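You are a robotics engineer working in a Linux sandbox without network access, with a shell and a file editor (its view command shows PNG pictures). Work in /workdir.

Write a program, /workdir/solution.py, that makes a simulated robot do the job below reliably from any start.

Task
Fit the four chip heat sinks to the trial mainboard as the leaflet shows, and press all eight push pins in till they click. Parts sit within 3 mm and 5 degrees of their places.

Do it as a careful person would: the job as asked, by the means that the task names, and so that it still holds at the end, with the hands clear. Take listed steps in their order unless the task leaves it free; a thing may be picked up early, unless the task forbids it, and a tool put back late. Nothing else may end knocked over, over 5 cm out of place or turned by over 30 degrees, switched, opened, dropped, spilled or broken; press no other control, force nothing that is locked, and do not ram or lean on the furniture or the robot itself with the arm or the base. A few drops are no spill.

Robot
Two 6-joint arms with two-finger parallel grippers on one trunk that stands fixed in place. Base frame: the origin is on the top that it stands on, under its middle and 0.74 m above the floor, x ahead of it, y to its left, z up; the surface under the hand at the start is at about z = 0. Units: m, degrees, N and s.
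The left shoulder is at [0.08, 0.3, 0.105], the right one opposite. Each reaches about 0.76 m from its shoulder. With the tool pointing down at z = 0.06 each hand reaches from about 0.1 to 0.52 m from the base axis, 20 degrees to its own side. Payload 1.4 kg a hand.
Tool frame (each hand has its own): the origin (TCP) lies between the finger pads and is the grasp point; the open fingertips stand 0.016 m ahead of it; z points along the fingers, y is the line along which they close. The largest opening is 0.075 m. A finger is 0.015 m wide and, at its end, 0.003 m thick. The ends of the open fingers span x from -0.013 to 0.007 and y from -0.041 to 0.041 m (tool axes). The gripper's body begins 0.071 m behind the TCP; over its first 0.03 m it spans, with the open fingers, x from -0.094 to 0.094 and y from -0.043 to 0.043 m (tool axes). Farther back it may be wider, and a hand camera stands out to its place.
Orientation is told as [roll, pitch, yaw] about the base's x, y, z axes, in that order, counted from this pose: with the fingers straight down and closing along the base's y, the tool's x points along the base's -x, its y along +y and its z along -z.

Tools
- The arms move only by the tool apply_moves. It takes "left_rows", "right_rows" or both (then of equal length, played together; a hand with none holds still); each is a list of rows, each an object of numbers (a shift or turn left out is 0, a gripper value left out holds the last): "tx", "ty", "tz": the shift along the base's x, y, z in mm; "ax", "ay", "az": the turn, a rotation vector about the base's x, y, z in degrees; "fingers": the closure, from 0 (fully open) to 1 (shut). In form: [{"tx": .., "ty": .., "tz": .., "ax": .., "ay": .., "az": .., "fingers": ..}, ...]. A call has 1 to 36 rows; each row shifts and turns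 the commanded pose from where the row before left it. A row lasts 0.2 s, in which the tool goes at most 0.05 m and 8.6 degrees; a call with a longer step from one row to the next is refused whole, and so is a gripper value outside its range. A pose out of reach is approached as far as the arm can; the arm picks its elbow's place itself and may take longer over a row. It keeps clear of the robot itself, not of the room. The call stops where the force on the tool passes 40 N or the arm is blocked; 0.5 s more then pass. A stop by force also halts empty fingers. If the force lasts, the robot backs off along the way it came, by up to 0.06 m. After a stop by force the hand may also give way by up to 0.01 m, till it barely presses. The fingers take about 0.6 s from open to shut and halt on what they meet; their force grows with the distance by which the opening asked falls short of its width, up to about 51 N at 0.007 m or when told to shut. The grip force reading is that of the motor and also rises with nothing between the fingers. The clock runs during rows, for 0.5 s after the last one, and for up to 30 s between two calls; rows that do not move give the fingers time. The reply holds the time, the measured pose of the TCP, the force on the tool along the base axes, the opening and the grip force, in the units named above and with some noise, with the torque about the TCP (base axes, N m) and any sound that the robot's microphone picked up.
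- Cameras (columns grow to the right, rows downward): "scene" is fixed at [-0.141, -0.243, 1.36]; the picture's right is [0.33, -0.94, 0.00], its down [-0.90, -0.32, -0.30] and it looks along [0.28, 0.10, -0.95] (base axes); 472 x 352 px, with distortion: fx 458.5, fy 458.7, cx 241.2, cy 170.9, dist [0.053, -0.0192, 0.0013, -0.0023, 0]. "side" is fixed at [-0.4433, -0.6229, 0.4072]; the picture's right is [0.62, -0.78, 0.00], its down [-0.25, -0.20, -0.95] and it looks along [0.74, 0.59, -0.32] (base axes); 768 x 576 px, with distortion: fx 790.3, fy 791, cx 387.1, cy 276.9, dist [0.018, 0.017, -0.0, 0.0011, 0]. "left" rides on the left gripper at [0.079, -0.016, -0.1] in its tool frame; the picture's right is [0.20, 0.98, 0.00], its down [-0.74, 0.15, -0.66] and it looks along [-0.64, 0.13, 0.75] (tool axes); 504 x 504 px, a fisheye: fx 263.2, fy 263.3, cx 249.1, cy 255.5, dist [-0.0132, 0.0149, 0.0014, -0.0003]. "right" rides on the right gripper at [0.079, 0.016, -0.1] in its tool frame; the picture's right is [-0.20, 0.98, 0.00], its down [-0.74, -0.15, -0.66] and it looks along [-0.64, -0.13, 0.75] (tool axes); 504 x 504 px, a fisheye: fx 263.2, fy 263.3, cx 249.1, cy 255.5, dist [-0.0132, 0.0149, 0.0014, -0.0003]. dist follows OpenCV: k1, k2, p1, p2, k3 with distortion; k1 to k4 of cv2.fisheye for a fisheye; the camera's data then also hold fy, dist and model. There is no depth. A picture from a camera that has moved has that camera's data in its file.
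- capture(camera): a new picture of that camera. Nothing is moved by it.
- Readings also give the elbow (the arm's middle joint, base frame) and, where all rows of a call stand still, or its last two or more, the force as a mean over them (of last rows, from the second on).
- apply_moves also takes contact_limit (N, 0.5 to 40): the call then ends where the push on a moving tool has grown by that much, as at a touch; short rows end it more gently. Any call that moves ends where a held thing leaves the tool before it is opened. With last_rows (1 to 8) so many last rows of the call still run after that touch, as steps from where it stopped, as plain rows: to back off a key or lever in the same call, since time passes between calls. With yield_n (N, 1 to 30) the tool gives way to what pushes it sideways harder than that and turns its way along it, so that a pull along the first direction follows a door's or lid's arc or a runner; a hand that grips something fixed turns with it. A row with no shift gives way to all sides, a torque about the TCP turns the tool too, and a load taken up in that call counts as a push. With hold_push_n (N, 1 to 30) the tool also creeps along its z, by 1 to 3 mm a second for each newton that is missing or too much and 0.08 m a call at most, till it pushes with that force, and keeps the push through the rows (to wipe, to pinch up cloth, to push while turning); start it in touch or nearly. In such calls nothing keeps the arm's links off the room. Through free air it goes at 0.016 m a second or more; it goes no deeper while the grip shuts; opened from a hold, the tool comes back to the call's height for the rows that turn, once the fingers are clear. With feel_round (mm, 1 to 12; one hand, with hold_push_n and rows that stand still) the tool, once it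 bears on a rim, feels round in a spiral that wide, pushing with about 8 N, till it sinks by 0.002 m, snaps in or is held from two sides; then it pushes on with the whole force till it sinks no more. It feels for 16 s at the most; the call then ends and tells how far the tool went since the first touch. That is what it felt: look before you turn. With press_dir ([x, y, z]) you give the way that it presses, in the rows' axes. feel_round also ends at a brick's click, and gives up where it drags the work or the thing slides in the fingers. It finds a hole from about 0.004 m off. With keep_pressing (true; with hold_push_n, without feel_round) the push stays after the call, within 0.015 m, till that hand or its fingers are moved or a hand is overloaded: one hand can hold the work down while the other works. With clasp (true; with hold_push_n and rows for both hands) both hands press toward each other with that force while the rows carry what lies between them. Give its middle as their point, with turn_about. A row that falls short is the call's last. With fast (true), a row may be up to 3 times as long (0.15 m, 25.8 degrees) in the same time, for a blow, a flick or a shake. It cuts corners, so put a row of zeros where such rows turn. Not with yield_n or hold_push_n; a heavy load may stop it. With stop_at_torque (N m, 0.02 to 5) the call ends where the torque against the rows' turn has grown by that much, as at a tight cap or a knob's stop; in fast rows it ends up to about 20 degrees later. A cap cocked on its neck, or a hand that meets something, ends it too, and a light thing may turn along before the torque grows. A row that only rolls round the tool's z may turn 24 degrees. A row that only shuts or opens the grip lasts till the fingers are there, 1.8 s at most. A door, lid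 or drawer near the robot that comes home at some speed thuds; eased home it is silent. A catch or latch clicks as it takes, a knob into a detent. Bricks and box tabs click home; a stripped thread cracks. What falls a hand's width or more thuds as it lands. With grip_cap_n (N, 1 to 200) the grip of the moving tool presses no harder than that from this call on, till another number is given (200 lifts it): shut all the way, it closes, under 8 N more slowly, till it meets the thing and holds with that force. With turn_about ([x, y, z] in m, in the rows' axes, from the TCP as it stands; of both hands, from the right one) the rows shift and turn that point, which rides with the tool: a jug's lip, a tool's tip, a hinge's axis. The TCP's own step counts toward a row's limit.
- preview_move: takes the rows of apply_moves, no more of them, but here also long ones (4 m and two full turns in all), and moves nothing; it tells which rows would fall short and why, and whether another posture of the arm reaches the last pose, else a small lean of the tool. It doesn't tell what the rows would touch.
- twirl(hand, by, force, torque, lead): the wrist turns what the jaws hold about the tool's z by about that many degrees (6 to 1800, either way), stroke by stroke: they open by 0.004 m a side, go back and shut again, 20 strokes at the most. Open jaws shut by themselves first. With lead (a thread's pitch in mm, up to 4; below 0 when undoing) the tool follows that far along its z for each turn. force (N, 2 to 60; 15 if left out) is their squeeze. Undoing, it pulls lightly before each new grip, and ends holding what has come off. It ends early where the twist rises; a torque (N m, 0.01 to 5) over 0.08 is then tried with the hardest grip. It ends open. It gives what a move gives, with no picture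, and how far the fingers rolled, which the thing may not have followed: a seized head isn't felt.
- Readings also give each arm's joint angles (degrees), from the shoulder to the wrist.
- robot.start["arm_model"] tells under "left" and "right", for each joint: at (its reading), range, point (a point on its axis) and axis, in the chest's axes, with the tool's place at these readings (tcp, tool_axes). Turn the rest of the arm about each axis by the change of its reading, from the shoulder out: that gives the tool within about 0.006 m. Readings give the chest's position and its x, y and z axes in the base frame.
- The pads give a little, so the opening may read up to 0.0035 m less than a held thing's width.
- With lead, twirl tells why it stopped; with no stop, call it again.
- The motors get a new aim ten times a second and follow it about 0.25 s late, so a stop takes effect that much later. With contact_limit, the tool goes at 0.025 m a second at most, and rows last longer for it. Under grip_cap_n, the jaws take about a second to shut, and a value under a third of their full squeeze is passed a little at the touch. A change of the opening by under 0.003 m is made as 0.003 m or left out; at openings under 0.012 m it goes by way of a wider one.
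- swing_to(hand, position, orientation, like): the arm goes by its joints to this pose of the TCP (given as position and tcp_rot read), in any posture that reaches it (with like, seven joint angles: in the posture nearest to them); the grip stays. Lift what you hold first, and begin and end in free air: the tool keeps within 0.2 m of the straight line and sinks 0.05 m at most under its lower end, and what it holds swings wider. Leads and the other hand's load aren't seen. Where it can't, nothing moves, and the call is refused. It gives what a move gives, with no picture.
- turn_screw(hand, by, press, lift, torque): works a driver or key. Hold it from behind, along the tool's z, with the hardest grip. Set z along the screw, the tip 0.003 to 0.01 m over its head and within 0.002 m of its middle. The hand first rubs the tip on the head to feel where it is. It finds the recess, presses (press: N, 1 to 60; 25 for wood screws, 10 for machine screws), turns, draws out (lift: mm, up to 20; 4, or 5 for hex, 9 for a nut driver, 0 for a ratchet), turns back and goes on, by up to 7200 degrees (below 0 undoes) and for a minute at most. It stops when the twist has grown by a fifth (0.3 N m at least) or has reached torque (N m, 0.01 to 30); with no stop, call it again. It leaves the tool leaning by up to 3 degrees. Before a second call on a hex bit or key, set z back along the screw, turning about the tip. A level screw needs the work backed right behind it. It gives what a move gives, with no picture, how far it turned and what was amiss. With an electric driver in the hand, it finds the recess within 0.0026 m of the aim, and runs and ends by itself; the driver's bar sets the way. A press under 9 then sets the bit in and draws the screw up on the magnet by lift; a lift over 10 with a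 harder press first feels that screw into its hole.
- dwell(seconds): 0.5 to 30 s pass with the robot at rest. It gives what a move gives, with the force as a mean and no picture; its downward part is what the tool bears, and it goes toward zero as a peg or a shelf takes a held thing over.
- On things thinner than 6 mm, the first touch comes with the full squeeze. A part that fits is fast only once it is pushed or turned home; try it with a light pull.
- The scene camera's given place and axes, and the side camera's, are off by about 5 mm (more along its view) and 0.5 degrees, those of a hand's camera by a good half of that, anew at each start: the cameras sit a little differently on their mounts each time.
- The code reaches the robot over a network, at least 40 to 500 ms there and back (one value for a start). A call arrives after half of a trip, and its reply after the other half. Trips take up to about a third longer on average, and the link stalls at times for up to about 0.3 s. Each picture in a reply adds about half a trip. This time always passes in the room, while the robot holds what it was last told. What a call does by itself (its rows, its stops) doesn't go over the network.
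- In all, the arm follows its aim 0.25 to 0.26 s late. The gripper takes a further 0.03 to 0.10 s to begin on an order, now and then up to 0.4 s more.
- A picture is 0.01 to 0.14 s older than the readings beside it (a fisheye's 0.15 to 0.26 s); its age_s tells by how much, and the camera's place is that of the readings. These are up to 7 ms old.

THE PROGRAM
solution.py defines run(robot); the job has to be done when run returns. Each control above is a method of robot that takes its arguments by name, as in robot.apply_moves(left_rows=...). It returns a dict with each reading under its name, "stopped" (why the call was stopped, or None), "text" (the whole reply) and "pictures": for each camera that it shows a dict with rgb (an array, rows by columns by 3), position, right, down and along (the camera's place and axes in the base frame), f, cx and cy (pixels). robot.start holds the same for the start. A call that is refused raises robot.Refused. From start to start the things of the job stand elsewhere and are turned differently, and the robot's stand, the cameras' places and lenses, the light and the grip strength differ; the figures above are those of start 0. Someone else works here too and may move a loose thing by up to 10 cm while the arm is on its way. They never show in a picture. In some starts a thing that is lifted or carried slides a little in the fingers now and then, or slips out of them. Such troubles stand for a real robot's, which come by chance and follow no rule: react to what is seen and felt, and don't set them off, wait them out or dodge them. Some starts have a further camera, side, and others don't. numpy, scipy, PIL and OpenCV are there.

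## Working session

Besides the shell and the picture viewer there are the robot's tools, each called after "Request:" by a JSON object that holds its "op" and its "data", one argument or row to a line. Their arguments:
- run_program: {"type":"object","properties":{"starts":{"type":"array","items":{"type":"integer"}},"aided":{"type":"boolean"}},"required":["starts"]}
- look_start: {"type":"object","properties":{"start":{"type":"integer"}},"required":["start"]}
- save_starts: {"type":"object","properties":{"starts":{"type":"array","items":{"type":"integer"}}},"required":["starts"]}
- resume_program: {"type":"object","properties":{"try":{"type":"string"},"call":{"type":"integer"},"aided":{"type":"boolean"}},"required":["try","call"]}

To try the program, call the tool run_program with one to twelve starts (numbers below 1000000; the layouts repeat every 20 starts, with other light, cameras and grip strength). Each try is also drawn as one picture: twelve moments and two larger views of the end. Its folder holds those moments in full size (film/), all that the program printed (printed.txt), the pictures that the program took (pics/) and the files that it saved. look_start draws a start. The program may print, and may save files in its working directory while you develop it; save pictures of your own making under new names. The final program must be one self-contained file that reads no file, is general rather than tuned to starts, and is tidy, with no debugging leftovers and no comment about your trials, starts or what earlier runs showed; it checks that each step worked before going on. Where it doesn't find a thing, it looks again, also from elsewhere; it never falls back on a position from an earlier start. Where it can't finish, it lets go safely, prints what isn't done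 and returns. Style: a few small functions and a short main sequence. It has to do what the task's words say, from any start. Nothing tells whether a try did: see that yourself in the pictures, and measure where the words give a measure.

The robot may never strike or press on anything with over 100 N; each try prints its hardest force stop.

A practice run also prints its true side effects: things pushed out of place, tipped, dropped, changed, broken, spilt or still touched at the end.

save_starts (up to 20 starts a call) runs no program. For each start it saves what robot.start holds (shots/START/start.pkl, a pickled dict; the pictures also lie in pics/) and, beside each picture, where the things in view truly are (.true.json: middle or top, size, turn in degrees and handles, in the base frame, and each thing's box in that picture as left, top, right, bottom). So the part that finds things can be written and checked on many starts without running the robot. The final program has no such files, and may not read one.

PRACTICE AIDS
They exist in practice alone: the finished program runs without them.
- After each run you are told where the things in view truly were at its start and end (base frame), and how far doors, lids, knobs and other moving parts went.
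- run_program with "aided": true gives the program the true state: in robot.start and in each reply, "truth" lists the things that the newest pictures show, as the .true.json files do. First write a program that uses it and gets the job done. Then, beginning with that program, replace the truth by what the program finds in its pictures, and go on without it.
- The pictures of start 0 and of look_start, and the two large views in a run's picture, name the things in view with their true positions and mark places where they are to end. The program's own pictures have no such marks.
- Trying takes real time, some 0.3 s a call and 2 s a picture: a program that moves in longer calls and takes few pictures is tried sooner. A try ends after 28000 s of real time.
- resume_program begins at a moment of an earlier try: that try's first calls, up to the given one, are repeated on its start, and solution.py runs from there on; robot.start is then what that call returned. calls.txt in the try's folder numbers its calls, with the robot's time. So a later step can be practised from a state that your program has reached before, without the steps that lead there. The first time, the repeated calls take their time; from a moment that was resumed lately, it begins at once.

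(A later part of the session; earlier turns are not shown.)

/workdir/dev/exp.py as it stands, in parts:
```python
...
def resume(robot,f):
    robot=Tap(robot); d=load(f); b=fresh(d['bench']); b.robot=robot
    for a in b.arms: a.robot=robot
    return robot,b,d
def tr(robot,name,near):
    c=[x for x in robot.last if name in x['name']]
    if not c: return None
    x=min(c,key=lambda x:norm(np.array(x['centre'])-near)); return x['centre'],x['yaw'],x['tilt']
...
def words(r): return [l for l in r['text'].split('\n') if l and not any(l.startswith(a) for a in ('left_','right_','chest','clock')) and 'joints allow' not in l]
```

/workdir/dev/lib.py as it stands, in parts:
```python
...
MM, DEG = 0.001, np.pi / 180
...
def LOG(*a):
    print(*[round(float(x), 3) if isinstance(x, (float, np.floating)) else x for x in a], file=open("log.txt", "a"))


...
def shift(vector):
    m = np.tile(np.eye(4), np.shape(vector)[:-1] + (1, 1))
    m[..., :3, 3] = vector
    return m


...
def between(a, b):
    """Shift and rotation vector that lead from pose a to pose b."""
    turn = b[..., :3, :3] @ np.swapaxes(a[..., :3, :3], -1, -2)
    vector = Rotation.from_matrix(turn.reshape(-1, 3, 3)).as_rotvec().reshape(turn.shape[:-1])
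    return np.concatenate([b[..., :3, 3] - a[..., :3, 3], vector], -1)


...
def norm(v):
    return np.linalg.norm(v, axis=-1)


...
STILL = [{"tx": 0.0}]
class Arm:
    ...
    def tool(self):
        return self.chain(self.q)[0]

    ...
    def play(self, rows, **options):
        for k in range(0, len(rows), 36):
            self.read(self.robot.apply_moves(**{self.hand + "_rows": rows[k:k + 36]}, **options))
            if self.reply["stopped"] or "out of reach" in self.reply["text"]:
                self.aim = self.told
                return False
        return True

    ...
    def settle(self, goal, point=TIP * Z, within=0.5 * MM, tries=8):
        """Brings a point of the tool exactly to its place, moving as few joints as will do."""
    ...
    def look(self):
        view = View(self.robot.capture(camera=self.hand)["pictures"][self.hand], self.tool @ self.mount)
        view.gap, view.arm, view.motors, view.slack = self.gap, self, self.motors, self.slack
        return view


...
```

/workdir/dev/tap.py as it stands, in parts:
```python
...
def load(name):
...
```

```bash
cd /workdir && cat src/f_calibrate.py src/g_find.py
```

```text
# ---------------------------------------------------------------- calibration

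ERROR_SPREAD = np.r_[np.radians([0.5, 0.7, 1, 3, 3, 3, 1e-3, 0.02, 0.05, 0.07, 0.15, 1e-3]),
                     [2.5 * MM] * 3, [0.3 * DEG] * 3, [6 * MM, 6 * MM, 4 * MM], [0.4 * DEG, 0.8 * DEG, 1e-4]]


def find_board(view):
    """The board's rough pose: a green oblong of its size, with the yellow connector on its near side."""
    rgb, distance = from_above(view, BOARD_TOP)
    labels, count = ndimage.label(~opened(~is_green(rgb) | (distance > 2), 6 * MM))
    for label in range(1, count + 1):
        cells = np.argwhere(labels == label)
        middle, size, angle = cv2.minAreaRect(cells.astype(np.float32))
        if np.abs(np.sort(size) * CELL - BOARD_SIZE).max() < 0.025:
            yaw = (angle + 90 * (size[0] > size[1])) * DEG
            places = [flat(*(CORNER + CELL * np.array(middle)), yaw + flip) for flip in (0, np.pi)]
            connector = grid(np.arange(-85, -69), np.arange(25, 75), [0]) * MM
            return max(places, key=lambda m: (at(rgb, carry(m, connector)) @ [1, 0, -1]).mean())
    return None


def sighting(view, seen, covariance, noise):
    return view, seen, inv(np.linalg.cholesky(4 * covariance + np.diag(np.repeat(noise, 3) ** 2)))


def adjust(bench, mounts):
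    """Finds the arms' errors and the board's pose that best explain all sightings of board and fingers."""
    def misses(x):
        bench.board, rows = flat(*x[48:]), [(x[48:50] - bench.rough_board[:2, 3]) / (5 * MM)]
        for arm, errors in zip(bench.arms, x[:48].reshape(2, -1)):
            arm.errors = errors
            rows.append(errors / ERROR_SPREAD)
            pairs = [(inv(arm.mount), s) for s in mounts if s[0].arm is arm]
            pairs += [(inv(camera_of(s[0])) @ bench.board, s) for s in bench.sightings if s[0].arm is arm]
            rows += [weight @ between(np.eye(4), expected @ inv(seen)) for expected, (_, seen, weight) in pairs]
        return np.concatenate(rows)

    x = np.r_[bench.arms[0].errors, bench.arms[1].errors, bench.board[:2, 3], between(np.eye(4), bench.board)[5]]
    for _ in range(3):
        r, j = linearise(misses, x)
        weighted = j.T / (1 + (r / 3) ** 2)
        x = x - np.linalg.solve(weighted @ j + np.eye(len(x)), weighted @ r)
    return misses(x)


def camera_of(view):
    arm = view.arm
    return arm.chain(view.motors - view.slack + arm.bend(view.motors))[0] @ arm.mount


def board_views(bench, arm, count):
    """Looks at the board from postures that differ as much as they can."""
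    corners = carry(bench.board, grid([-0.06, 0, 0.06], [-0.09, 0, 0.09], [CHIP_TOP]))
    q, distance = bench.viewpoints(arm, corners)
    q = q[np.argsort(-(distance ** -1.0).sum(1))[:10 * count]]
    chosen = [q[0]]
    while len(chosen) < count:
        chosen.append(q[norm((q[:, None] - chosen) * [2, 2, 2, 1, 1, 0.7]).min(1).argmax()])
    views = []
    for k, posture in enumerate(in_turn(arm.q, chosen)):
        arm.grip((0.075, 0.015)[k % 2])
        bench.travel(arm, posture)
        views.append(arm.look())
    bench.park(arm)
    return views


def calibrate(bench):
    """Learns from views of the fingers and the board where the hands and the board truly are."""
    mounts, views = [], []
    for arm in bench.arms:
        own = board_views(bench, arm, 10)
        for view in own:
            view.place = arm.mount
        seen, share, covariance = fit_camera(own, finger_edges, np.eye(4), (2.5 * MM, 0.3 * DEG), (14, 8, 4, 2, 2))
        LOG("fingers", share)
        mounts.append(sighting(own[0], seen, covariance, (0.15 * MM, 0.05 * DEG)))
        adjust(bench, mounts)
        for view in own:
            hide_fingers(view)
        for view in own + own:
            if not any(view is s[0] for s in bench.sightings):
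                view.place = camera_of(view)
                seen, share, covariance = fit_camera([view], board_edges, bench.board, (10 * MM, 3 * DEG), (30, 20, 10, 5, 3, 2))
                if share > 0.5:
                    bench.sightings.append(sighting(view, seen, covariance, (0.3 * MM, 0.07 * DEG)))
                    r = adjust(bench, mounts)
        LOG("rms", r.std())
        views += own
    for view in views:
        view.place = camera_of(view)
    return views


def survey(bench, arm, wanted):
    """Looks at as much of the wanted ground as the arm can see from near by."""
    q, distance = bench.viewpoints(arm, wanted)
    worth, chosen = np.clip(0.25 / distance, 0.6, 1) ** 2 * (distance < 0.36), []
    best = np.zeros(len(wanted))
    while True:
        gain = np.maximum(worth - best, 0).sum(1)
        if gain.max() < (3 if chosen else 0.1):
            break
        chosen.append(q[gain.argmax()])
        best = np.maximum(best, worth[gain.argmax()])
    views = []
    arm.grip(0.015)
    for posture in in_turn(arm.q, chosen):
        bench.travel(arm, posture)
        views.append(hide_fingers(arm.look()))
    return views


# ---------------------------------------------------------------- finding the parts

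def likeness(kind, rgb, shown):
    """How much each cell looks like the middle of a sink of that kind, or like a pin's head."""
    r, g, b = np.moveaxis(rgb, -1, 0)
    if kind == "pin":
        white = np.log(np.minimum(r, b) + 20)
        return (blurred(white, 1.25) - blurred(white, 3.5)) * (depth_in(shown) > 4 * CELL)
    light = np.median(b[shown])
    mask = shown & {"black": np.maximum(r, b) < 0.4 * light, "gold": r > 1.6 * b, "blue": b > 1.65 * g,
                    "silver": (np.ptp([r, g, b], axis=0) < 0.2 * b) & (b > 0.3 * light)}[kind]
    return blurred(mask, 6) - blurred(mask, 18)


def spots(bench, views, kinds):
    """For each kind, the places on the table or board that are worth a closer look, the best first."""
    floor = blurred(np.minimum(paint(carry(bench.board, board_parts())), BOARD_TOP), 3)
    sums, weights, half = dict.fromkeys(kinds, 0), 1e-9, np.s_[::2, ::2]
    for view in views:
        rgb, distance = (chart[half] for chart in from_above(view, floor + 6 * MM))
        weight = np.maximum(0, 0.42 - distance) ** 3
        sums = {kind: sums[kind] + weight * likeness(kind, rgb, distance < 1) for kind in kinds}
        weights = weights + weight
    ground, found = GROUND[half] + floor[half][..., None] * Z, {}
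    for kind in kinds:
        chart = (sums[kind] / weights * (bench.relief[half] < 0.094)).astype(np.float32)
        peaks = (chart > 0.06) & (chart == cv2.dilate(chart, np.ones((7, 7))))
        found[kind] = ground[peaks][np.argsort(-chart[peaks])]
    return found


def nearest(views, point, count=4):
    views = [view for view in views if view.shows(view.project(point + grid(*[[-0.012, 0.012]] * 2, [0]))).all()]
    return sorted(views, key=lambda view: norm(view.place[:3, 3] - point))[:count]


def contrast(thing, views, places):
    """How well the part's marks stand out in the views, for each of the places."""
    scores = []
    for group in thing.marks():
        steps = []
        for view in views:
            on, off = (view.project(carry(places, points)) for points in group)
            a, b = view.sample(on), view.sample(off)
            steps.append(np.tanh(3 * (a - b) @ TINTS[thing.kind] / ((a + b).mean(-1) / 2 + 20)) * (view.shows(on) & view.shows(off)))
        scores.append(np.maximum(np.mean(steps, (0, 2)), 0))
    return np.sqrt(scores[0] * scores[1])


def nudged(place, x):
    """The pose shifted, and turned about its own origin, by x along the base's axes."""
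    return shift(place[..., :3, 3]) @ twist(x) @ shift(-place[..., :3, 3]) @ place


def refine(thing, views, spread, reaches=(4, 3, 2, 2)):
    """Fits the part to the views, starting from its place; gives the share of its edges that were found."""
    start = thing.place
    x, share, _ = fit(views, thing.edges, lambda x: nudged(start, x), spread, reaches)
    thing.place = nudged(start, x)
    return share


def search(thing, views, places, play):
    """Puts the part at the best of the places, after trying more of them round the better ones."""
    for size in (0.5, 0.2):
        best = places[np.argsort(-contrast(thing, views, places))[:20]]
        places = np.vstack([best, nudged(best.repeat(30, 0), RANDOM.normal(0, size * play, (30 * len(best), 6)))])
    scores = contrast(thing, views, places)
    thing.place = places[scores.argmax()]
    return scores.max()


def examine(kind, views, spot):
    """The best fit of a part of that kind near the spot; its merit tells how sure that is."""
    thing, views = Pin() if kind == "pin" else Sink(kind), nearest(views, spot)
    thing.merit = 0
    if views and search(thing, views, thing.guesses(spot), thing.play) > 0.8 * thing.sure:
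        refine(thing, views, thing.play)
        place, merits = thing.place, []
        for view in views[:3]:
            merits.append(refine(thing, [view], thing.play / 4, (3, 2)) * contrast(thing, [view], thing.place[None])[0])
            thing.place = place
        thing.merit = np.mean(sorted(merits)[-2:])
    return thing


def find_things(bench, views):
    """Adds what the views show of the parts that are still missing."""
    for kind, places in spots(bench, views, bench.missing()).items():
        found = [examine(kind, views, spot) for spot in places[:90 if kind == "pin" else 12]]
        for thing in sorted(found, key=lambda thing: -thing.merit):
            apart = all(norm((thing.place - other.place)[:2, 3]) > 7 * MM for other in bench.things)
            if thing.merit > thing.sure and apart and kind in bench.missing():
                bench.things.append(thing)
    bench.draw_relief()
```

```bash
cd /workdir && cat src/h_handle.py src/i_pins.py; cat solution.py; cat dev/exp.py dev/stage1.py dev/tap.py; cat build.sh dev/sub.py
```

```text
# ---------------------------------------------------------------- planning grasps

NO, GOOD = -99.0, 2.7  # marks: cannot be done, and leaves room to spare


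def approach(arm, poses, body, charts, lift):
    """Postures at least that far above the tool poses, and marks for the room on the way straight down."""
    q, marks = arm.solve(poses), np.full(len(poses), NO)
    can = arm.margin(q) > DEG
    if can.any():
        room, margin = headroom(arm, q[can], body, charts), arm.margin(q[can])
        stretch = 3 * np.maximum(0, 50 * DEG - q[can, 2])
        lifts = np.maximum(np.clip(0.016 - room[-1], 0.03, 0.12), np.broadcast_to(lift, len(poses))[can])
        q[can] = arm.solve(shift(np.outer(lifts, Z)) @ poses[can], q[can])
        free = (room[0] > -5 * MM) & (headroom(arm, q[can], body, charts)[-1] > 0.01)
        marks[can] = np.where(free, [1, 1, 0.7, 0.4] @ np.clip(1.5 + room / MM, 0, 1) + np.minimum(0, room[0] / MM + 1.5)
                              + 6 * np.minimum(margin, arm.margin(q[can])).clip(0, 0.1) - stretch, NO)
    return q, marks


def lift_for(thing, places, charts):
    """How far the part has to rise from each place to be clear of all round it."""
    points = carry(places, all_over(thing.parts))
    return (at(charts[WIDTHS[-1]], points) - points[..., 2]).max(-1) + 0.014


class Planner:
    """Weighs ways to take and move one part."""

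    def __init__(self, bench, thing):
        self.arms, self.thing = bench.arms, thing
        self.charts = {arm: bench.heights(arm, thing) for arm in bench.arms}

    def holds(self, arm, place):
        """For each of the part's grasps at that place, the posture above it and a mark."""
        grasps, gaps, marks = self.thing.grasps()
        above, charts = np.zeros((len(grasps), 6)), self.charts[arm]
        for gap in np.unique(gaps) if norm(place[:3, 3] - arm.pivots[0]) < 0.7 else []:
            same = gaps == gap
            above[same], room = approach(arm, place @ grasps[same], arm.body(gap), charts, lift_for(self.thing, place, charts))
            marks[same] += room - NO
        return above, marks + NO

    def best(self, start, goals=None, arms=None):
        """The mark, arm, grasp, posture above it and goal of the best way from the start to one of the goals."""
        ways = []
        for arm in arms or self.arms:
            above, first = self.holds(arm, start)
            for goal in goals if goals and first.max() > NO / 2 else [None]:
                second = first if goal is None else self.holds(arm, goal)[1]
                marks = 0.9 * np.minimum(first, second) + 0.1 * np.maximum(first, second)
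                k = marks.argmax()
                ways.append((marks[k], arm, k, above[k], goal))
        return max(ways, key=lambda way: way[0])


def free_spots(bench, thing):
    """Places on the bare table with room for the part, those that both arms reach easily first."""
    room = bench.free_room()
    spots = grid(np.arange(0.1, 0.45, 0.035), np.arange(-0.42, 0.43, 0.035), [0])
    spots = spots[at(room, spots) > norm(np.vstack(thing.parts)[:, :2]).max() + 0.025 * (1 + (thing.kind == "pin")) - 0.012]
    far = np.max([norm(spots - arm.pivots[0]) for arm in bench.arms], 0)
    return spots[np.argsort(np.maximum(far, 0.38) - 0.3 * at(room, spots).clip(0, 0.08))]


# ---------------------------------------------------------------- handling

def spot_again(thing, view):
    """Fits a part near where it is thought to be, and tells how sure the fit is."""
    play = thing.play * [1, 1, 0.2, 0.3, 0.3, 1]
    search(thing, [view], nudged(thing.place, RANDOM.normal(0, play * [1, 1, 1, 1, 1, 0.5], (1500, 6))), play)
    return refine(thing, [view], thing.play * [1, 1, 0.3, 0.2, 0.2, 1]) * contrast(thing, [view], thing.place[None])[0]


def board_in(bench, view, held=None):
    """Where the board lies for the arm in the posture in which it took the view."""
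    for thing in bench.things:
        for part in carry(thing.place, thing.parts):
            view.hide(part)
    for part in carry(view.arm.tool @ held.held, held.parts) if held else []:
        view.hide(part)
    seen, share, _ = fit_camera([view], board_edges, bench.board, (3 * MM, 0.5 * DEG), (10, 5, 3, 2))
    LOG("board", share, between(bench.board, view.place @ seen) / np.repeat([MM, DEG], 3))
    if share < 0.35:
        raise Trouble("the board is not seen well")
    return view.place @ seen


def come_down(arm, goal, clear):
    """Lines the tool up that far above the pose, and then lowers it gently."""
    over = shift(clear * Z) @ goal
    arm.glide(over)
    ok = arm.settle(over)
    done = arm.glide(goal, 3 * MM, contact_limit=25)
    LOG("down", ok, done, between(goal @ shift(TIP * Z), arm.tool @ shift(TIP * Z)) / np.repeat([MM, DEG], 3), arm.reply[arm.hand + "_force"])
    return done


def go_up(arm, above):
    """Lifts the tool straight up to the height of that posture."""
    arm.glide(shift((arm.chain(above)[0] - arm.tool)[2, 3] * Z) @ arm.tool)


def check_hold(arm):
    if not (np.abs(arm.gap + 1.5 * MM - arm.load.widths) < 3 * MM).any():
        raise Trouble(f"the {arm.hand} hand does not hold the {arm.load.kind} part")


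def pick(bench, thing, arm, k, above):
    grasp, gap, _ = (column[k] for column in thing.grasps())
    bench.park(bench.other(arm))
    arm.grip(gap)
    bench.travel(arm, above)
    bench.things.remove(thing)
    before = thing.place
    merit = spot_again(thing, hide_fingers(arm.look()))
    LOG("pick", thing.kind, arm.hand, k, merit, between(before, thing.place) / np.repeat([MM, DEG], 3))
    if merit < 0.5 * thing.sure:
        raise Trouble(f"the {thing.kind} part is no longer where it was")
    come_down(arm, thing.rest() @ grasp, 8 * MM)
    arm.grip(0)
    arm.load, thing.held = thing, inv(arm.tool) @ thing.rest()
    thing.held[1, 3] = 0
    go_up(arm, above)
    LOG("held", arm.gap, thing.held[:3, 3] / MM)
    check_hold(arm)


def let_go(bench, arm, above):
    thing, arm.load = arm.load, None
    thing.place = arm.tool @ thing.held
    bench.things.append(thing)
    arm.grip(arm.gap + 9 * MM)
    go_up(arm, above)


def places_for(bench, arm, places):
    """For each of the places of the held part, the posture above it and a mark."""
    charts = bench.heights(arm)
    return approach(arm, places @ inv(arm.load.held), arm.body(arm.gap + 9 * MM), charts, lift_for(arm.load, places, charts))


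def set_down(bench, arm, worth=lambda place: GOOD):
    """Lays the held part on the table, at a free place that is of much worth."""
    thing = arm.load
    spots = free_spots(bench, thing)[:60]
    places = (shift(spots)[:, None] @ spin(np.outer(np.arange(0, 360, 30) * DEG, Z))).reshape(-1, 4, 4) @ thing.lying()
    above, marks = places_for(bench, arm, places)
    order = np.argsort(np.arange(len(places)) // 12 * 0.1 + RANDOM.random(len(places)) - marks.clip(max=GOOD))[:20]
    best = (NO / 2, None)
    for k in order[marks[order] > NO / 2]:
        best = max(best, (min(marks[k], max(worth(places[k]), -10 - 10 * abs(places[k, 1, 3]))), k))
        if best[0] >= GOOD:
            break
    if best[1] is None:
        raise Trouble(f"there is no place to lay the {thing.kind} part down")
    k = best[1]
    LOG("set down", best, places[k, :3, 3])
    bench.travel(arm, above[k])
    check_hold(arm)
    come_down(arm, shift(-0.5 * MM * Z) @ places[k] @ inv(thing.held), 6 * MM)
    let_go(bench, arm, above[k])


def seat_sink(bench, arm, goal):
    """Lowers the held sink between its guides."""
    sink = arm.load
    above, marks = places_for(bench, arm, goal[None])
    if marks[0] < NO / 2:
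        raise Trouble(f"the {arm.hand} arm cannot reach the {sink.kind} sink's seat")
    bench.travel(arm, above[0])
    check_hold(arm)
    view = hide_fingers(arm.look())
    goal = board_in(bench, view, sink) @ inv(bench.board) @ goal
    come_down(arm, shift(-MM * Z) @ goal @ inv(sink.held), 12 * MM)
    let_go(bench, arm, above[0])
    view = hide_fingers(arm.look())
    merit = spot_again(sink, view)
    sink.place = bench.board @ inv(board_in(bench, view)) @ sink.place
    LOG("seated", merit, between(bench.board @ sink.seat, sink.place) / np.repeat([MM, DEG], 3))


# ---------------------------------------------------------------- pins

STATION = np.radians([68, -16, 132, 20, 95, -93])  # where a hand shows its pin to the other one
DRIFT = np.array([-0.5, 0, -2.5]) * MM  # how far the head creeps in the fingers as the pin swings


def slant(pin):
    """The angle between the held pin and the fingers, toward the camera's side."""
    return np.arctan2(pin.held[0, 2], pin.held[2, 2])


def peg(arm, angle, back=0.0):
    """Where the corner of the other hand's finger stands across the pin's way, at that angle round the pin's head."""
    point = arm.load.held[:3, 3] + 0.02 * np.array([np.sin(angle), 0, np.cos(angle)]) + arm.side * (back - 7 * MM) * Y
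    return arm.tool @ frame(point, [-X, -arm.side * Z, -arm.side * Y])


def swing_pin(bench, arm, goal):
    """Holds the pin lightly by its head while the other hand pushes it round; both hands give way as it does."""
    helper, pin = bench.other(arm), arm.load
    start, corner, yielded = slant(pin), shift([FINGER_FACE, arm.side * 0.03, TIP]), np.zeros(3)
    pin.held = shift(pin.held[:3, 3] + DRIFT * (start - goal)) @ spin(goal * Y)
    bench.travel(arm, STATION)
    check_hold(arm)
    helper.grip(0.06)
    bench.travel(helper, helper.solve(peg(arm, start + 35 * DEG, 0.08) @ inv(corner)))
    helper.glide(peg(arm, start + 35 * DEG) @ inv(corner))
    arm.grip(0, 2)
    for angle in np.r_[np.linspace(start, goal, 6), [goal] * 4]:
        helper.follow([helper.solve(shift(yielded) @ peg(arm, angle) @ inv(corner), helper.q)], contact_limit=30)
        arm.read(helper.reply)
        x, _, z = (inv(arm.tool @ pin.held) @ helper.tool @ corner)[:3, 3]
        if x < 1.5 * MM:
            break
        yielded += 0.5 * (peg(arm, angle) - helper.tool @ corner)[:3, 3]
    LOG("  swing", start / DEG, x / MM, z / MM, yielded / MM)
    helper.glide(peg(arm, goal + 35 * DEG) @ inv(corner))
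    arm.grip(0)
    helper.glide(peg(arm, goal + 35 * DEG, 0.08) @ inv(corner))
    bench.park(helper)


def over_bare_table(bench, arm):
    """Postures in which the camera sees the held part against the bare table, the best first."""
    q = bench.postures(arm)
    tools = arm.chain(q)[0]
    eyes = (tools @ arm.mount)[:, None, :3, 3]
    rays = carry(tools @ arm.load.held, all_over(arm.load.parts)) - eyes
    room = at(bench.free_room(), eyes - rays * eyes[..., 2:] / np.minimum(rays[..., 2:], -MM)).min(1)
    return q[np.argsort(0.003 * norm(q - arm.q) - room.clip(0, 0.025))]


def measure_pin(bench, arm):
    """Finds how the pin sits in the fingers."""
    pin, spread = arm.load, np.r_[2 * MM, 0.2 * MM, 2 * MM, 0.5 * DEG, 15 * DEG, 0.5 * DEG]
    bench.travel(arm, over_bare_table(bench, arm)[0])
    check_hold(arm)
    view, tool, fits = hide_fingers(arm.look()), arm.tool, []
    for angle in np.radians([0, 15, 30, 50, 80]):
        start = shift(pin.held[:3, 3]) @ spin(angle * Y)
        x, share, _ = fit([view], pin.held_edges, lambda x: tool @ nudged(start, x), spread, (8, 5, 3, 2))
        fits.append((share - 0.02 * norm(x / spread) ** 2, nudged(start, x)))
    before = pin.held
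    merit, pin.held = max(fits, key=lambda pair: pair[0])
    LOG("pin", merit, slant(pin) / DEG, pin.held[:3, 3] / MM, before[:3, 3] / MM)
import sys; sys.path.insert(0,'/workdir/dev')
from exp import *
def run(robot):
    robot,b,d=resume(robot,'/workdir/runs/026_start0/s1.pkl'); record(b,robot); U=np.repeat([MM,DEG],3)
    S={t.kind:t for t in b.things}
    for t in b.things:
        if t.kind!='pin': t.place=b.board@t.seat
    pins=[t for t in b.things if t.kind=='pin']
    for i,a,kind,h,off in ((0,1,'silver',0,[0,0,0]),(3,0,'blue',0,[2.5,0,0]),(4,1,'silver',1,[0,2.5,0]),(6,1,'blue',1,[-2.5,0,0])):
        t=pins[i]; a=b.arms[a]
        p=Planner(b,t); above,m=p.holds(a,t.rest()); g=inv(t.grasps()[0]); m[g[:,0,2]<0]=NO; k=m.argmax()
        pick(b,t,a,k,above[k]); swing_pin(b,a,24*DEG); measure_pin(b,a); LOG('true',true_alpha(robot,a))
        s=S[kind]; local=s.seat@shift(s.holes[h]+EAR*Z+16*MM*Z)@spin(np.outer(np.arange(0,360,15)*DEG,Z))@DOWN
        above,m=places_for(b,a,b.board@local); k=m.argmax(); LOG('marks',m.round(1))
        b.travel(a,above[k]); a.glide(shift(0.016*Z)@b.board@local[k]@inv(t.held))
        B=board_in(b,hide_fingers(a.look()),t); goal=B@local[k]@shift(np.array(off)*MM)@inv(t.held); tip=carry(t.held,[POINT*Z])[0]
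        a.settle(shift(0.014*Z)@goal,tip); LOG('lined',between(goal@shift(tip),a.tool@shift(tip))/U,tr(robot,'pin',a.tool[:3,3]))
        if i==0: dump('s1.pkl',b,goal=goal,tip=tip); LOG('call',robot.n)
        a.play(STILL*20,hold_push_n=15,feel_round=4,press_dir=[0,0,-1]); a.aim=a.told
        LOG('felt',between(goal@shift(tip),a.tool@shift(tip))/U,words(a.reply),a.reply[a.hand+'_force'],tr(robot,'pin',a.tool[:3,3]))
        a.look(); let_go(b,a,above[k]); a.look(); LOG('after',tr(robot,'pin',goal[:3,3])); b.park(a)
    print(robot.n,time.process_time())
import sys; sys.path+=['/workdir/dev','/workdir']
from lib import *; from tap import *
def fresh(b):
    for a in b.arms: a.load=getattr(a,'load',None)
    for t in b.things:
        if t.kind!='pin': t.__dict__.update(Sink(t.kind,t.place).__dict__|{k:v for k,v in t.__dict__.items() if k in ('done',)})
    return b
def resume(robot,f):
    robot=Tap(robot); d=load(f); b=fresh(d['bench']); b.robot=robot
    for a in b.arms: a.robot=robot
    return robot,b,d
def tr(robot,name,near):
    c=[x for x in robot.last if name in x['name']]
    if not c: return None
    x=min(c,key=lambda x:norm(np.array(x['centre'])-near)); return x['centre'],x['yaw'],x['tilt']
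import copy, glob, json, lib
REC=[]
def record(b,robot):
    """Notes what was known at each look, so that the views can be made again offline."""
    look=Arm.look
    def noted(arm):
        v=look(arm); f=sys._getframe(1)
        names=[]
        while f and len(names)<3: names.append(f.f_code.co_name); f=f.f_back
        thing=sys._getframe(1).f_locals.get('thing')
        r=dict(n=robot.n,by=names,lens={k:x for k,x in v.lens.items() if k!='rgb'},place=v.place,gap=v.gap,hand=arm.hand,mount=arm.mount,tool=arm.tool,q=arm.q,
               load=copy.copy(arm.load),thing=copy.copy(thing),things=[copy.copy(t) for t in b.things],board=b.board,truth=getattr(robot,'last',None))
        pickle.dump(r,open('rec.pkl','ab')); return v
    Arm.look=noted
class FakeArm: pass
def views_of(run,by=None):
    rs=[]; f=open(run+'/rec.pkl','rb')
    try:
        while True: rs.append(pickle.load(f))
    except EOFError: pass
    fs=sorted(glob.glob(run+'/pics/*_left.png')+glob.glob(run+'/pics/*_right.png'),key=lambda s:int(s.split('/')[-1].split('_')[0]))[-len(rs):]
    for r,name in zip(rs,fs):
        if by and not set(by.split())&set(r['by']): continue
        assert r['hand'] in name
        v=View(dict(r['lens'],rgb=cv2.imread(name)[...,::-1].copy()),r['place']); v.gap=r['gap']; v.arm=a=FakeArm(); v.r=r; v.name=name
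        a.mount,a.tool,a.hand,a.load,a.gap=r['mount'],r['tool'],r['hand'],r['load'],r['gap']
        yield v
def true_alpha(robot,a):
    c=tr(robot,'pin',a.tool[:3,3]); al=np.radians(np.arange(-10,100,0.5)); e=abs(np.arccos(-(a.tool@spin(np.outer(al,Y)))[:,2,2])/DEG-c[2])
    return [round(x/DEG) for k,x in enumerate(al[1:-1],1) if e[k]<min(e[k-1],e[k+1])]
def words(r): return [l for l in r['text'].split('\n') if l and not any(l.startswith(a) for a in ('left_','right_','chest','clock')) and 'joints allow' not in l]
import sys; sys.path.insert(0,'/workdir/dev')
from lib import *; from tap import *
def run(robot):
    robot=Tap(robot); b=Bench(robot); scenes=[View(robot.start['pictures']['scene'])]
    for a in b.arms: b.park(a,0.3)
    scenes.append(b.overview())
    for a in b.arms: b.park(a)
    scenes.append(b.overview()); b.board=b.rough_board=find_board(scenes[-1])
    b.draw_relief()
    cal=calibrate(b)
    for v in cal: b.note_ground(v)
    b.draw_relief()
    sv=[]
    for a in b.arms:
        w=grid(np.arange(0.04,0.6,0.03),np.arange(-0.66,0.67,0.03),[0])
        w=w[(w[:,1]*a.side>-0.02)&(at(b.relief,w)<0.09)&(norm(w[:,:2]-a.pivots[0,:2])>0.09)]
        sv+=survey(b,a,w); b.park(a)
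    for v in sv: b.note_ground(v)
    b.draw_relief(); find_things(b,cal+sv)
    print(len(sv),'views',robot.n,'calls',round(time.time()-robot.t0),'s cpu',round(time.process_time()),b.missing(),np.array([t.merit for t in b.things]))
    dump('survey.pkl',b,scenes=scenes,cal=cal,sv=sv,truth=robot.truth)
import pickle, time, numpy as np
np.set_printoptions(precision=2,suppress=True,linewidth=170)
class Tap:
    """Wraps the robot; keeps the truth and counts calls."""
    def __init__(s,robot):
        s.robot=robot; s.start=robot.start; s.Refused=robot.Refused; s.n=0; s.truth=[]; s.log=open('tap.txt','w'); s.t0=time.time()
        s.note(robot.start)
    def note(s,r):
        t=r.get('truth')
        if t is not None:
            s.last=t['things'] if isinstance(t,dict) else t; s.truth.append((s.n,s.last))
    def __getattr__(s,name):
        def call(**k):
            r=getattr(s.robot,name)(**k); s.n+=1; s.note(r)
            extra=[l for l in r.get('text','').split('\n') if l and not any(l.startswith(a) for a in ('left_','right_','chest','clock')) and 'joints allow' not in l]
            h='left' if 'left_rows' in k else 'right'
            print(s.n,name,{a:(len(b) if a.endswith('rows') and isinstance(b,list) else b) for a,b in k.items()},r.get('stopped'),r.get(h+'_position'),r.get(h+'_force'),r.get(h+'_finger_gap'),r.get(h+'_grasp_force'),extra if name!='capture' else '',file=s.log,flush=True)
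            return r
        return call
def dump(name,bench,**more):
    for k in more.values():
        if isinstance(k,list):
            for v in k:
                if hasattr(v,'open'): v.open=np.packbits(v.open,axis=1)
    keep=[bench.robot]+[a.robot for a in bench.arms]
    bench.robot=None
    for a in bench.arms: a.robot=None
    vs=[v for k in more.values() if isinstance(k,list) for v in k if hasattr(v,'rgb')]; rg=[v.rgb for v in vs]
    for v in vs: v.rgb=None
    for v,_,_ in bench.sightings: v.rgb=v.rgb
    pickle.dump(dict(bench=bench,**more),open(name,'wb'))
    for v,r in zip(vs,rg): v.rgb=r; v.open=np.unpackbits(v.open,axis=1,count=r.shape[1])
    bench.robot=keep[0]
    for a in bench.arms: a.robot=keep[0]
def load(name):
    import cv2
    d=pickle.load(open(name,'rb'))
    for k in d.values():
        if isinstance(k,list):
            for v in k:
                if hasattr(v,'rgb'): v.rgb=cv2.GaussianBlur(v.lens['rgb'].astype(np.float32),(0,0),0.6); v.open=np.unpackbits(v.open,axis=1,count=v.rgb.shape[1])
    return d
#!/bin/bash
cd /workdir && cat src/[a-y]_*.py > dev/lib.py
def sub(f,*pairs):
    f='/workdir/src/'+f if '/' not in f else f
    s=open(f).read()
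    for a,b in pairs:
        assert a in s,(f,a)
        s=s.replace(a,b)
    open(f,'w').write(s)
def span(f,a,b,new):
    f='/workdir/src/'+f if '/' not in f else f
    s=open(f).read(); i=s.index(a); j=s.index(b,i+1) if b else len(s)
    open(f,'w').write(s[:i]+new+s[j:])
```

View /workdir/start0/pics/000_scene.png

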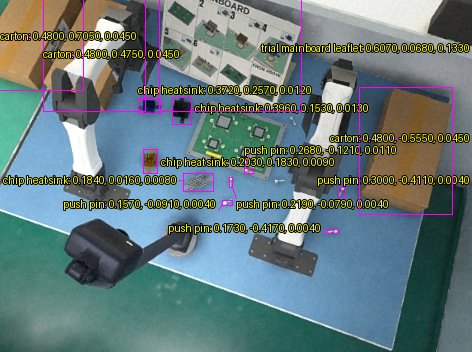

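```bash
cd /workdir && ls runs/031_start0 runs/031_start0/film | head -60; cat runs/031_start0/log.txt; grep -n "snap" runs/031_start0/tap.txt | cut -c1-700; cat shots/0/pics/000_scene.true.json | head -c 1500
```

```text
runs/031_start0:
calls.txt
film
film.png
log.txt
pics
printed.txt
rec.pkl
s1.pkl
solution.py
tap.txt

runs/031_start0/film:
00_438s.png
01_462s.png
02_488s.png
03_514s.png
04_546s.png
05_577s.png
06_577s.png
07_613s.png
08_647s.png
09_682s.png
10_718s.png
11_718s.png
pick pin right 355 0.865 [ 0.61  1.39  0.29 -3.38  1.68 -0.42]
down True True [-0.77 -0.75  0.7  -0.34  0.25 -0.21] [-0.8, 0.8, 3.7]
held 0.009 [-2.09  0.   11.49]
  swing 84.944 0.234 21.404 [-2.47  2.49 -3.48]
pin 0.952 19.981 [-0.09 -0.11  9.48] [-2.62  0.    8.83]
true [22]
marks [ -0.7 -99.  -99.   -0.7   2.6   3.3   3.3   3.3   2.6  -0.6 -99.  -99.  -99.  -99.  -99.  -99.  -99.  -99.  -99.  -99.    3.3   2.6   1.6  -0.8]
board 0.618 [ 0.07  0.33 -0.08  0.02 -0.03  0.01]
lined [-0.38 -0.06 13.37 -0.35  0.43 -0.18] ([0.32, -0.061, 0.033], -105.0, 3)
call 39
felt [ 0.15  0.05  0.63 -0.92 -1.06 -1.44] ['the right tool went since the first touch: [-0.0007, 0.0003, -0.0058]', 'heard: snap', 'stopped in row 20 (right hand): it sank and bears again, or is held from two sides; the commanded pose is now the measured one'] [0.0, 0.1, 0.2] ([0.32, -0.061, 0.021], -106.0, 5)
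after ([0.32, -0.062, 0.021], -106.0, 2)
pick pin left 355 0.86 [ 0.02 -0.29 -0.75  0.19  3.69  0.65]
down False True [ 0.84  1.78 -1.19 -0.09  0.21 -0.01] [-2.4, 3.7, 0.5]
held 0.009 [-0.59  0.   10.13]
  swing 84.792 -0.47 20.767 [ 0.8  -3.79 -2.95]
pin 0.929 16.33 [0.09 0.04 7.6 ] [-1.12  0.    7.48]
true [19]
marks [-99.  -99.  -99.  -99.   -2.6 -99.  -99.  -99.  -99.  -99.  -99.  -99.  -99.  -99.  -99.  -99.  -99.  -99.  -99.  -99.  -99.  -99.  -99.  -99. ]
board 0.585 [-0.3  -0.29  0.59  0.15  0.2  -0.11]
lined [ 0.9  -1.31 13.57 -2.25 -1.13 -1.27] ([0.315, 0.042, 0.035], -47.0, 4)
felt [ 1.86 -4.1   8.9  -3.8  -1.83 -3.1 ] ['the left tool went since the first touch: [0.0003, 0.0003, 0.0]'] [-1.6, 1.6, 10.8] ([0.317, 0.04, 0.032], -48.0, 6)
after ([0.318, 0.057, 0.017], -5.0, 97)
pick pin right 355 0.815 [ 0.96  0.94 -0.33 -8.48  2.03  0.32]
down True True [-0.32  0.88 -0.35 -0.26  0.12 -0.12] [0.3, -0.4, 5.3]
held 0.009 [ 0.06  0.   10.55]
  swing 85.108 -0.048 19.291 [-5.29  3.07 17.75]
pin 0.919 88.03 [ 0.27 -0.12  4.48] [-0.48  0.    7.88]
true [85]
marks [-99. -99. -99. -99. -99. -99. -99. -99. -99. -99. -99. -99. -99. -99. -99. -99. -99. -99. -99. -99. -99. -99. -99. -99.]
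40:40 apply_moves {'right_rows': 20, 'hold_push_n': 15, 'feel_round': 4, 'press_dir': [0, 0, -1]} stopped in row 20 (right hand): it sank and bears again, or is held from two sides; the commanded pose is now the measured one [0.312, -0.0527, 0.0473] [0.0, 0.1, 0.2] 0.0085 50.8 ['the right tool went since the first touch: [-0.0007, 0.0003, -0.0058]', 'heard: snap', 'stopped in row 20 (right hand): it sank and bears again, or is held from two sides; the commanded pose is now the measured one']
{"time_s": 0.0, "things": [{"name": "chip heat sink", "centre": [0.396, 0.153, 0.013], "size": [0.088, 0.05, 0.026], "yaw": 8.0, "tilt": 0, "foot_top_z": [0.0, 0.026], "box": [172, 97, 191, 124]}, {"name": "chip heat sink", "centre": [0.203, 0.183, 0.009], "size": [0.078, 0.04, 0.018], "yaw": -162.0, "tilt": 0, "foot_top_z": [0.0, 0.018], "box": [143, 149, 157, 173]}, {"name": "chip heat sink", "centre": [0.372, 0.257, 0.012], "size": [0.074, 0.036, 0.024], "yaw": -73.0, "tilt": 0, "foot_top_z": [0.0, 0.024], "box": [138, 99, 161, 113]}, {"name": "chip heat sink", "centre": [0.184, 0.016, 0.008], "size": [0.096, 0.034, 0.016], "yaw": 129.0, "tilt": 0, "foot_top_z": [0.0, 0.016], "box": [183, 173, 213, 191]}, {"name": "push pin", "centre": [0.3, -0.411, 0.004], "size": [0.01, 0.01, 0.032], "yaw": 80.0, "tilt": 85, "foot_top_z": [-0.003, 0.012], "box": [338, 187, 345, 196]}, {"name": "push pin", "centre": [0.268, -0.121, 0.011], "size": [0.01, 0.01, 0.032], "yaw": -170.0, "tilt": 85, "foot_top_z": [0.004, 0.019], "box": [244, 168, 253, 173]}, {"name": "push pin", "centre": [0.173, -0.417, 0.004], "size": [0.01, 0.01, 0.032], "yaw": 114.0, "tilt": 85, "foot_top_z": [-0.002, 0.011], "box": [327, 229, 338, 233]}, {"name": "push pin", "centre": [0.219, -0.079, 0.004], "size": [0.01, 0.01,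 0.032], "yaw": -164.0, "tilt": 85, "foot_top_z": [-0.002, 0.011], "box": [229, 177, 232, 187]}, {"name": "push pin", "centre": [0.452, -0.029, 0.011], "size": [0.01, 0.01, 0.032], "yaw": -84.0, "t
```

```bash
cd /workdir && ls tmp | head -50; ls tmp/*leaf* 2>/dev/null
```

```text
V.pkl
a.png
b.png
c.png
e.py
m1.png
m2.png
obs.pkl
obs2.pkl
obs3.pkl
obs4.pkl
s.py
t.py
v.py
```

View /workdir/runs/031_start0/film.png

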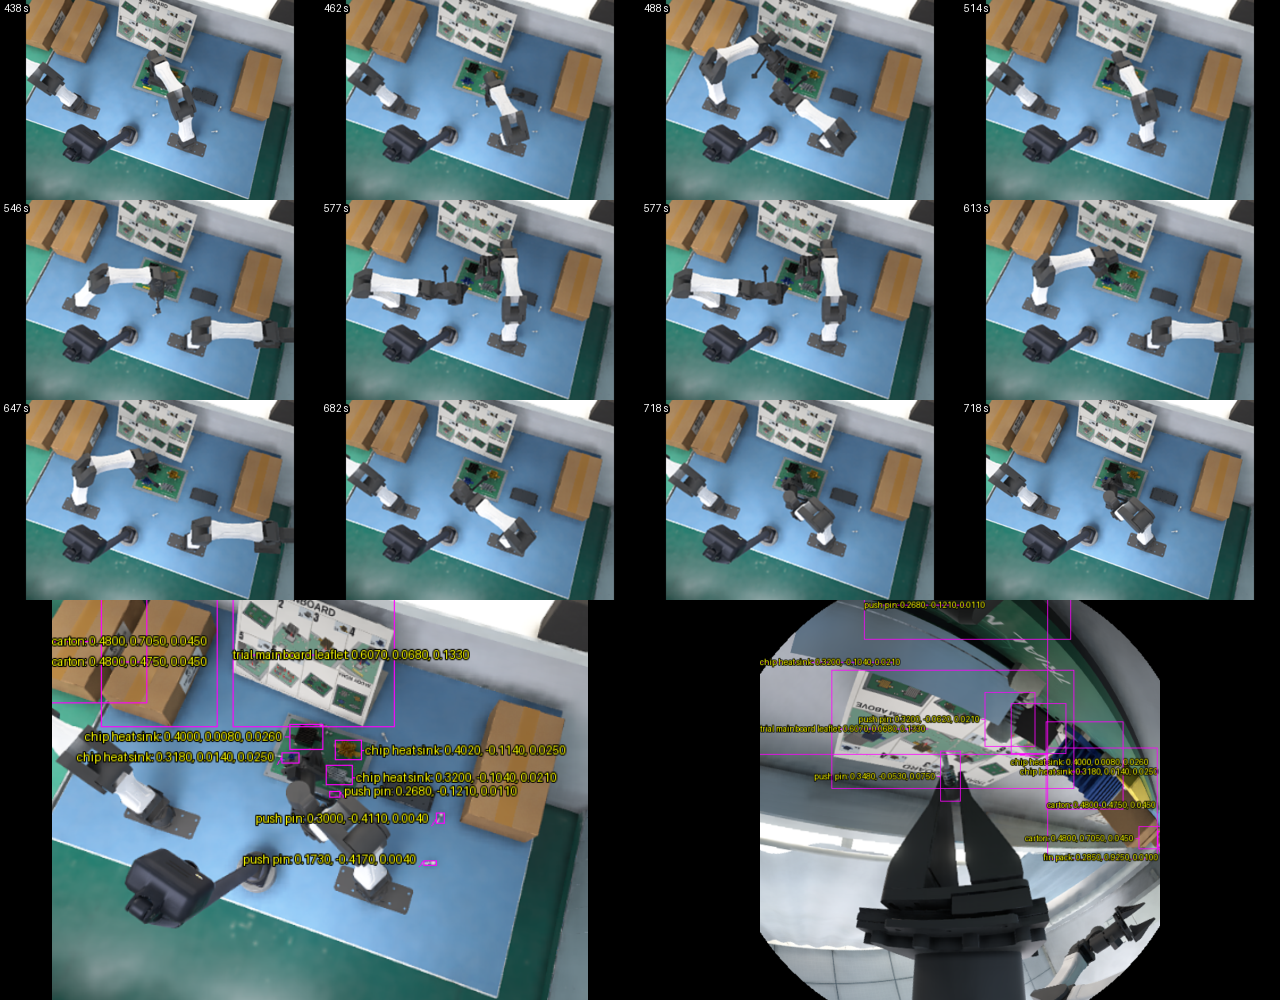

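```bash
cd /workdir && python -c "
import cv2,glob,json,numpy as np
best=[]
for f in glob.glob('runs/0[0-2]*/pics/*_left.png')+glob.glob('runs/0[0-2]*/pics/*_right.png'):
    j=f.replace('.png','.json')
    try: d=json.load(open(j))
    except: continue
    if 'position' not in d: continue
    p=np.array(d['position']); a=np.array(d['along'])
    if '_start0/' not in f: continue
    v=np.array([0.6,0.068,0.12])-p; r=np.linalg.norm(v)
    best.append((r/ max(1e-3,(v@a/r))**2 /max(1e-3,v[0]/r),f))
print(sorted(best)[:5])
"
```

```text
[(np.float64(0.28019717548610956), 'runs/003_start0/pics/007_left.png'), (np.float64(0.3002254904955628), 'runs/017_start0/pics/106_left.png'), (np.float64(0.3256760156566196), 'runs/015_start0/pics/110_left.png'), (np.float64(0.35085844471732514), 'runs/018_start0/pics/115_left.png'), (np.float64(0.3759916779244388), 'runs/015_start0/pics/030_left.png')]
```

```bash
cd /workdir && python -c "
import cv2,numpy as np
a=[cv2.imread(f) for f in ['runs/003_start0/pics/007_left.png','runs/017_start0/pics/106_left.png']]
cv2.imwrite('tmp/a.png',cv2.resize(np.hstack([x[:330] for x in a]),None,fx=1.7,fy=1.7,interpolation=cv2.INTER_CUBIC))
"
```

```text
(no output)
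```

View /workdir/tmp/a.png

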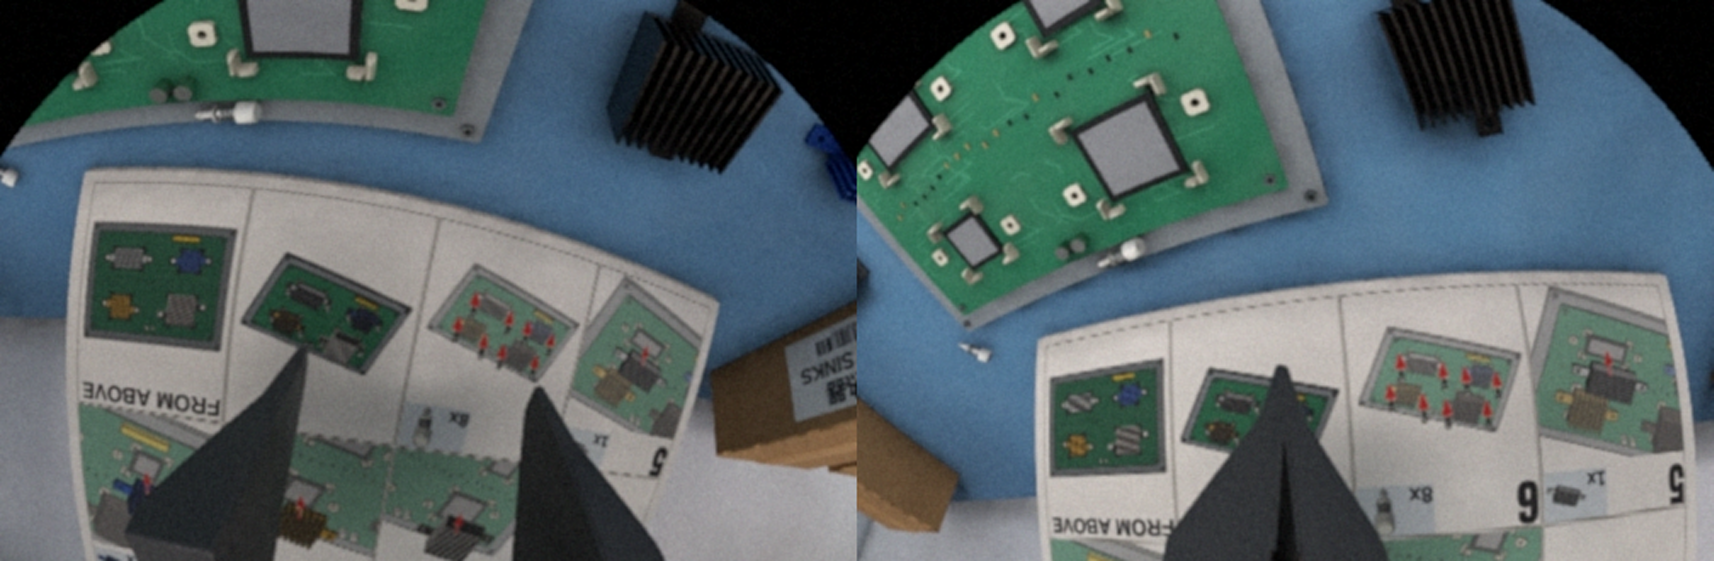

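```bash
cd /workdir && cat > solution.py <<'E'
import sys; sys.path.insert(0,'/workdir/dev')
from exp import *
def run(robot):
    robot,b,d=resume(robot,'/workdir/runs/031_start0/s1.pkl'); U=np.repeat([MM,DEG],3)
    a=b.arms[1]; goal,tip=d['goal'],d['tip']
    def st(n):
        a.look(); LOG(n,between(goal@shift(tip),a.tool@shift(tip))/U,words(a.reply),a.reply[a.hand+'_force'],tr(robot,'pin',goal[:3,3]))
    a.settle(shift(0.014*Z+2.5*MM*X)@goal,tip); st('lined')
    a.play(STILL*20,hold_push_n=15,feel_round=4,press_dir=[0,0,-1]); a.aim=a.told; st('felt')
    a.play(STILL*15,hold_push_n=28,press_dir=[0,0,-1]); a.aim=a.told; st('hard')
    a.play([{'tz':1.0}]*8,contact_limit=8); st('pull')
    a.play([{'tz':1.0}]*8,contact_limit=8); st('pull')
    a.play([{'tz':1.0}]*8,contact_limit=8); st('pull')
E
./build.sh
```

```text
(no output)
```

Request:
{"op": "resume_program", "data": {
  "try": "031_start0",
  "call": 245,
  "aided": true
}}

```text
start 0: the program ran to its end; ended at 550 s after 14 calls; force stops 0; side effects: pp pin6 is still touched; picture: runs/032_start0/film.png
truly, at the start (base frame, m): chip heat sink middle [0.396, 0.153, 0.013], turned 8.0 degrees; chip heat sink middle [0.203, 0.183, 0.009], turned -162.0 degrees; chip heat sink middle [0.372, 0.257, 0.012], turned -73.0 degrees; chip heat sink middle [0.184, 0.016, 0.008], turned 129.0 degrees; push pin middle [0.3, -0.411, 0.004], turned 80.0 degrees; push pin middle [0.268, -0.121, 0.011], turned -170.0 degrees; push pin middle [0.173, -0.417, 0.004], turned 114.0 degrees; push pin middle [0.219, -0.079, 0.004], turned -164.0 degrees; push pin middle [0.452, -0.029, 0.011], turned -84.0 degrees; push pin middle [0.479, -0.202, 0.004], turned -40.0 degrees; push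 pin middle [0.272, -0.221, 0.004], turned -63.0 degrees; push pin middle [0.157, -0.091, 0.004], turned -47.0 degrees; carton middle [0.48, 0.475, 0.045], turned 0.0 degrees; carton middle [0.48, -0.555, 0.045], turned 0.0 degrees; trial mainboard leaflet middle [0.607, 0.068, 0.133], turned -95.0 degrees; carton middle [0.48, 0.705, 0.045], turned 0.0 degrees
truly, at the end (base frame, m): chip heat sink middle [0.4, 0.008, 0.026], turned -90.0 degrees; chip heat sink middle [0.402, -0.114, 0.025], turned -90.0 degrees; chip heat sink middle [0.318, 0.014, 0.025], turned -90.0 degrees; chip heat sink middle [0.32, -0.104, 0.021], turned 90.0 degrees; push pin middle [0.3, -0.411, 0.004], turned 80.0 degrees; push pin middle [0.268, -0.121, 0.011], turned -170.0 degrees; push pin middle [0.173, -0.417, 0.004], turned 114.0 degrees; push pin middle [0.219, -0.079, 0.004], turned -164.0 degrees; push pin middle [0.452, -0.029, 0.011], turned -84.0 degrees; push pin middle [0.479, -0.202, 0.004], turned -40.0 degrees; push pin middle [0.324, -0.044, 0.02], turned -145.0 degrees; push pin middle [0.157, -0.091, 0.004], turned -47.0 degrees; trial mainboard leaflet middle [0.607, 0.068, 0.133], turned -95.0 degrees; carton middle [0.48, 0.475, 0.045], turned 0.0 degrees; carton middle [0.48, 0.705, 0.045], turned 0.0 degrees; fin pack middle [0.285, 0.925, 0.01], turned -90.0 degrees
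```

```bash
cd /workdir && cat runs/032_start0/log.txt
```

```text
lined [ 2.35  0.06 13.73 -0.13 -0.12  0.5 ] [] [2.1, 0.9, -0.4] ([0.322, -0.061, 0.033], -104.0, 3)
felt [ 3.46  2.07 10.32  1.03 -1.03 -0.27] ['the right tool went since the first touch: [0.0004, 0.0003, -0.0001]'] [0.1, -0.9, 9.6] ([0.324, -0.06, 0.032], -105.0, 2)
hard [  6.46  28.92 -15.53   7.03  -1.9    1.23] [] [-4.4, -2.6, 25.5] ([0.324, -0.044, 0.02], -146.0, 77)
pull [  5.8   29.   -15.26   7.09  -1.76   1.27] [] [-5.3, -0.6, 19.9] ([0.324, -0.044, 0.02], -146.0, 77)
pull [  5.75  29.01 -14.77   7.09  -1.75   1.27] [] [-5.1, 0.4, 14.8] ([0.324, -0.044, 0.02], -145.0, 77)
pull [  5.64  28.92 -14.27   7.09  -1.75   1.27] [] [-5.7, -0.1, 9.7] ([0.324, -0.044, 0.02], -145.0, 77)
```

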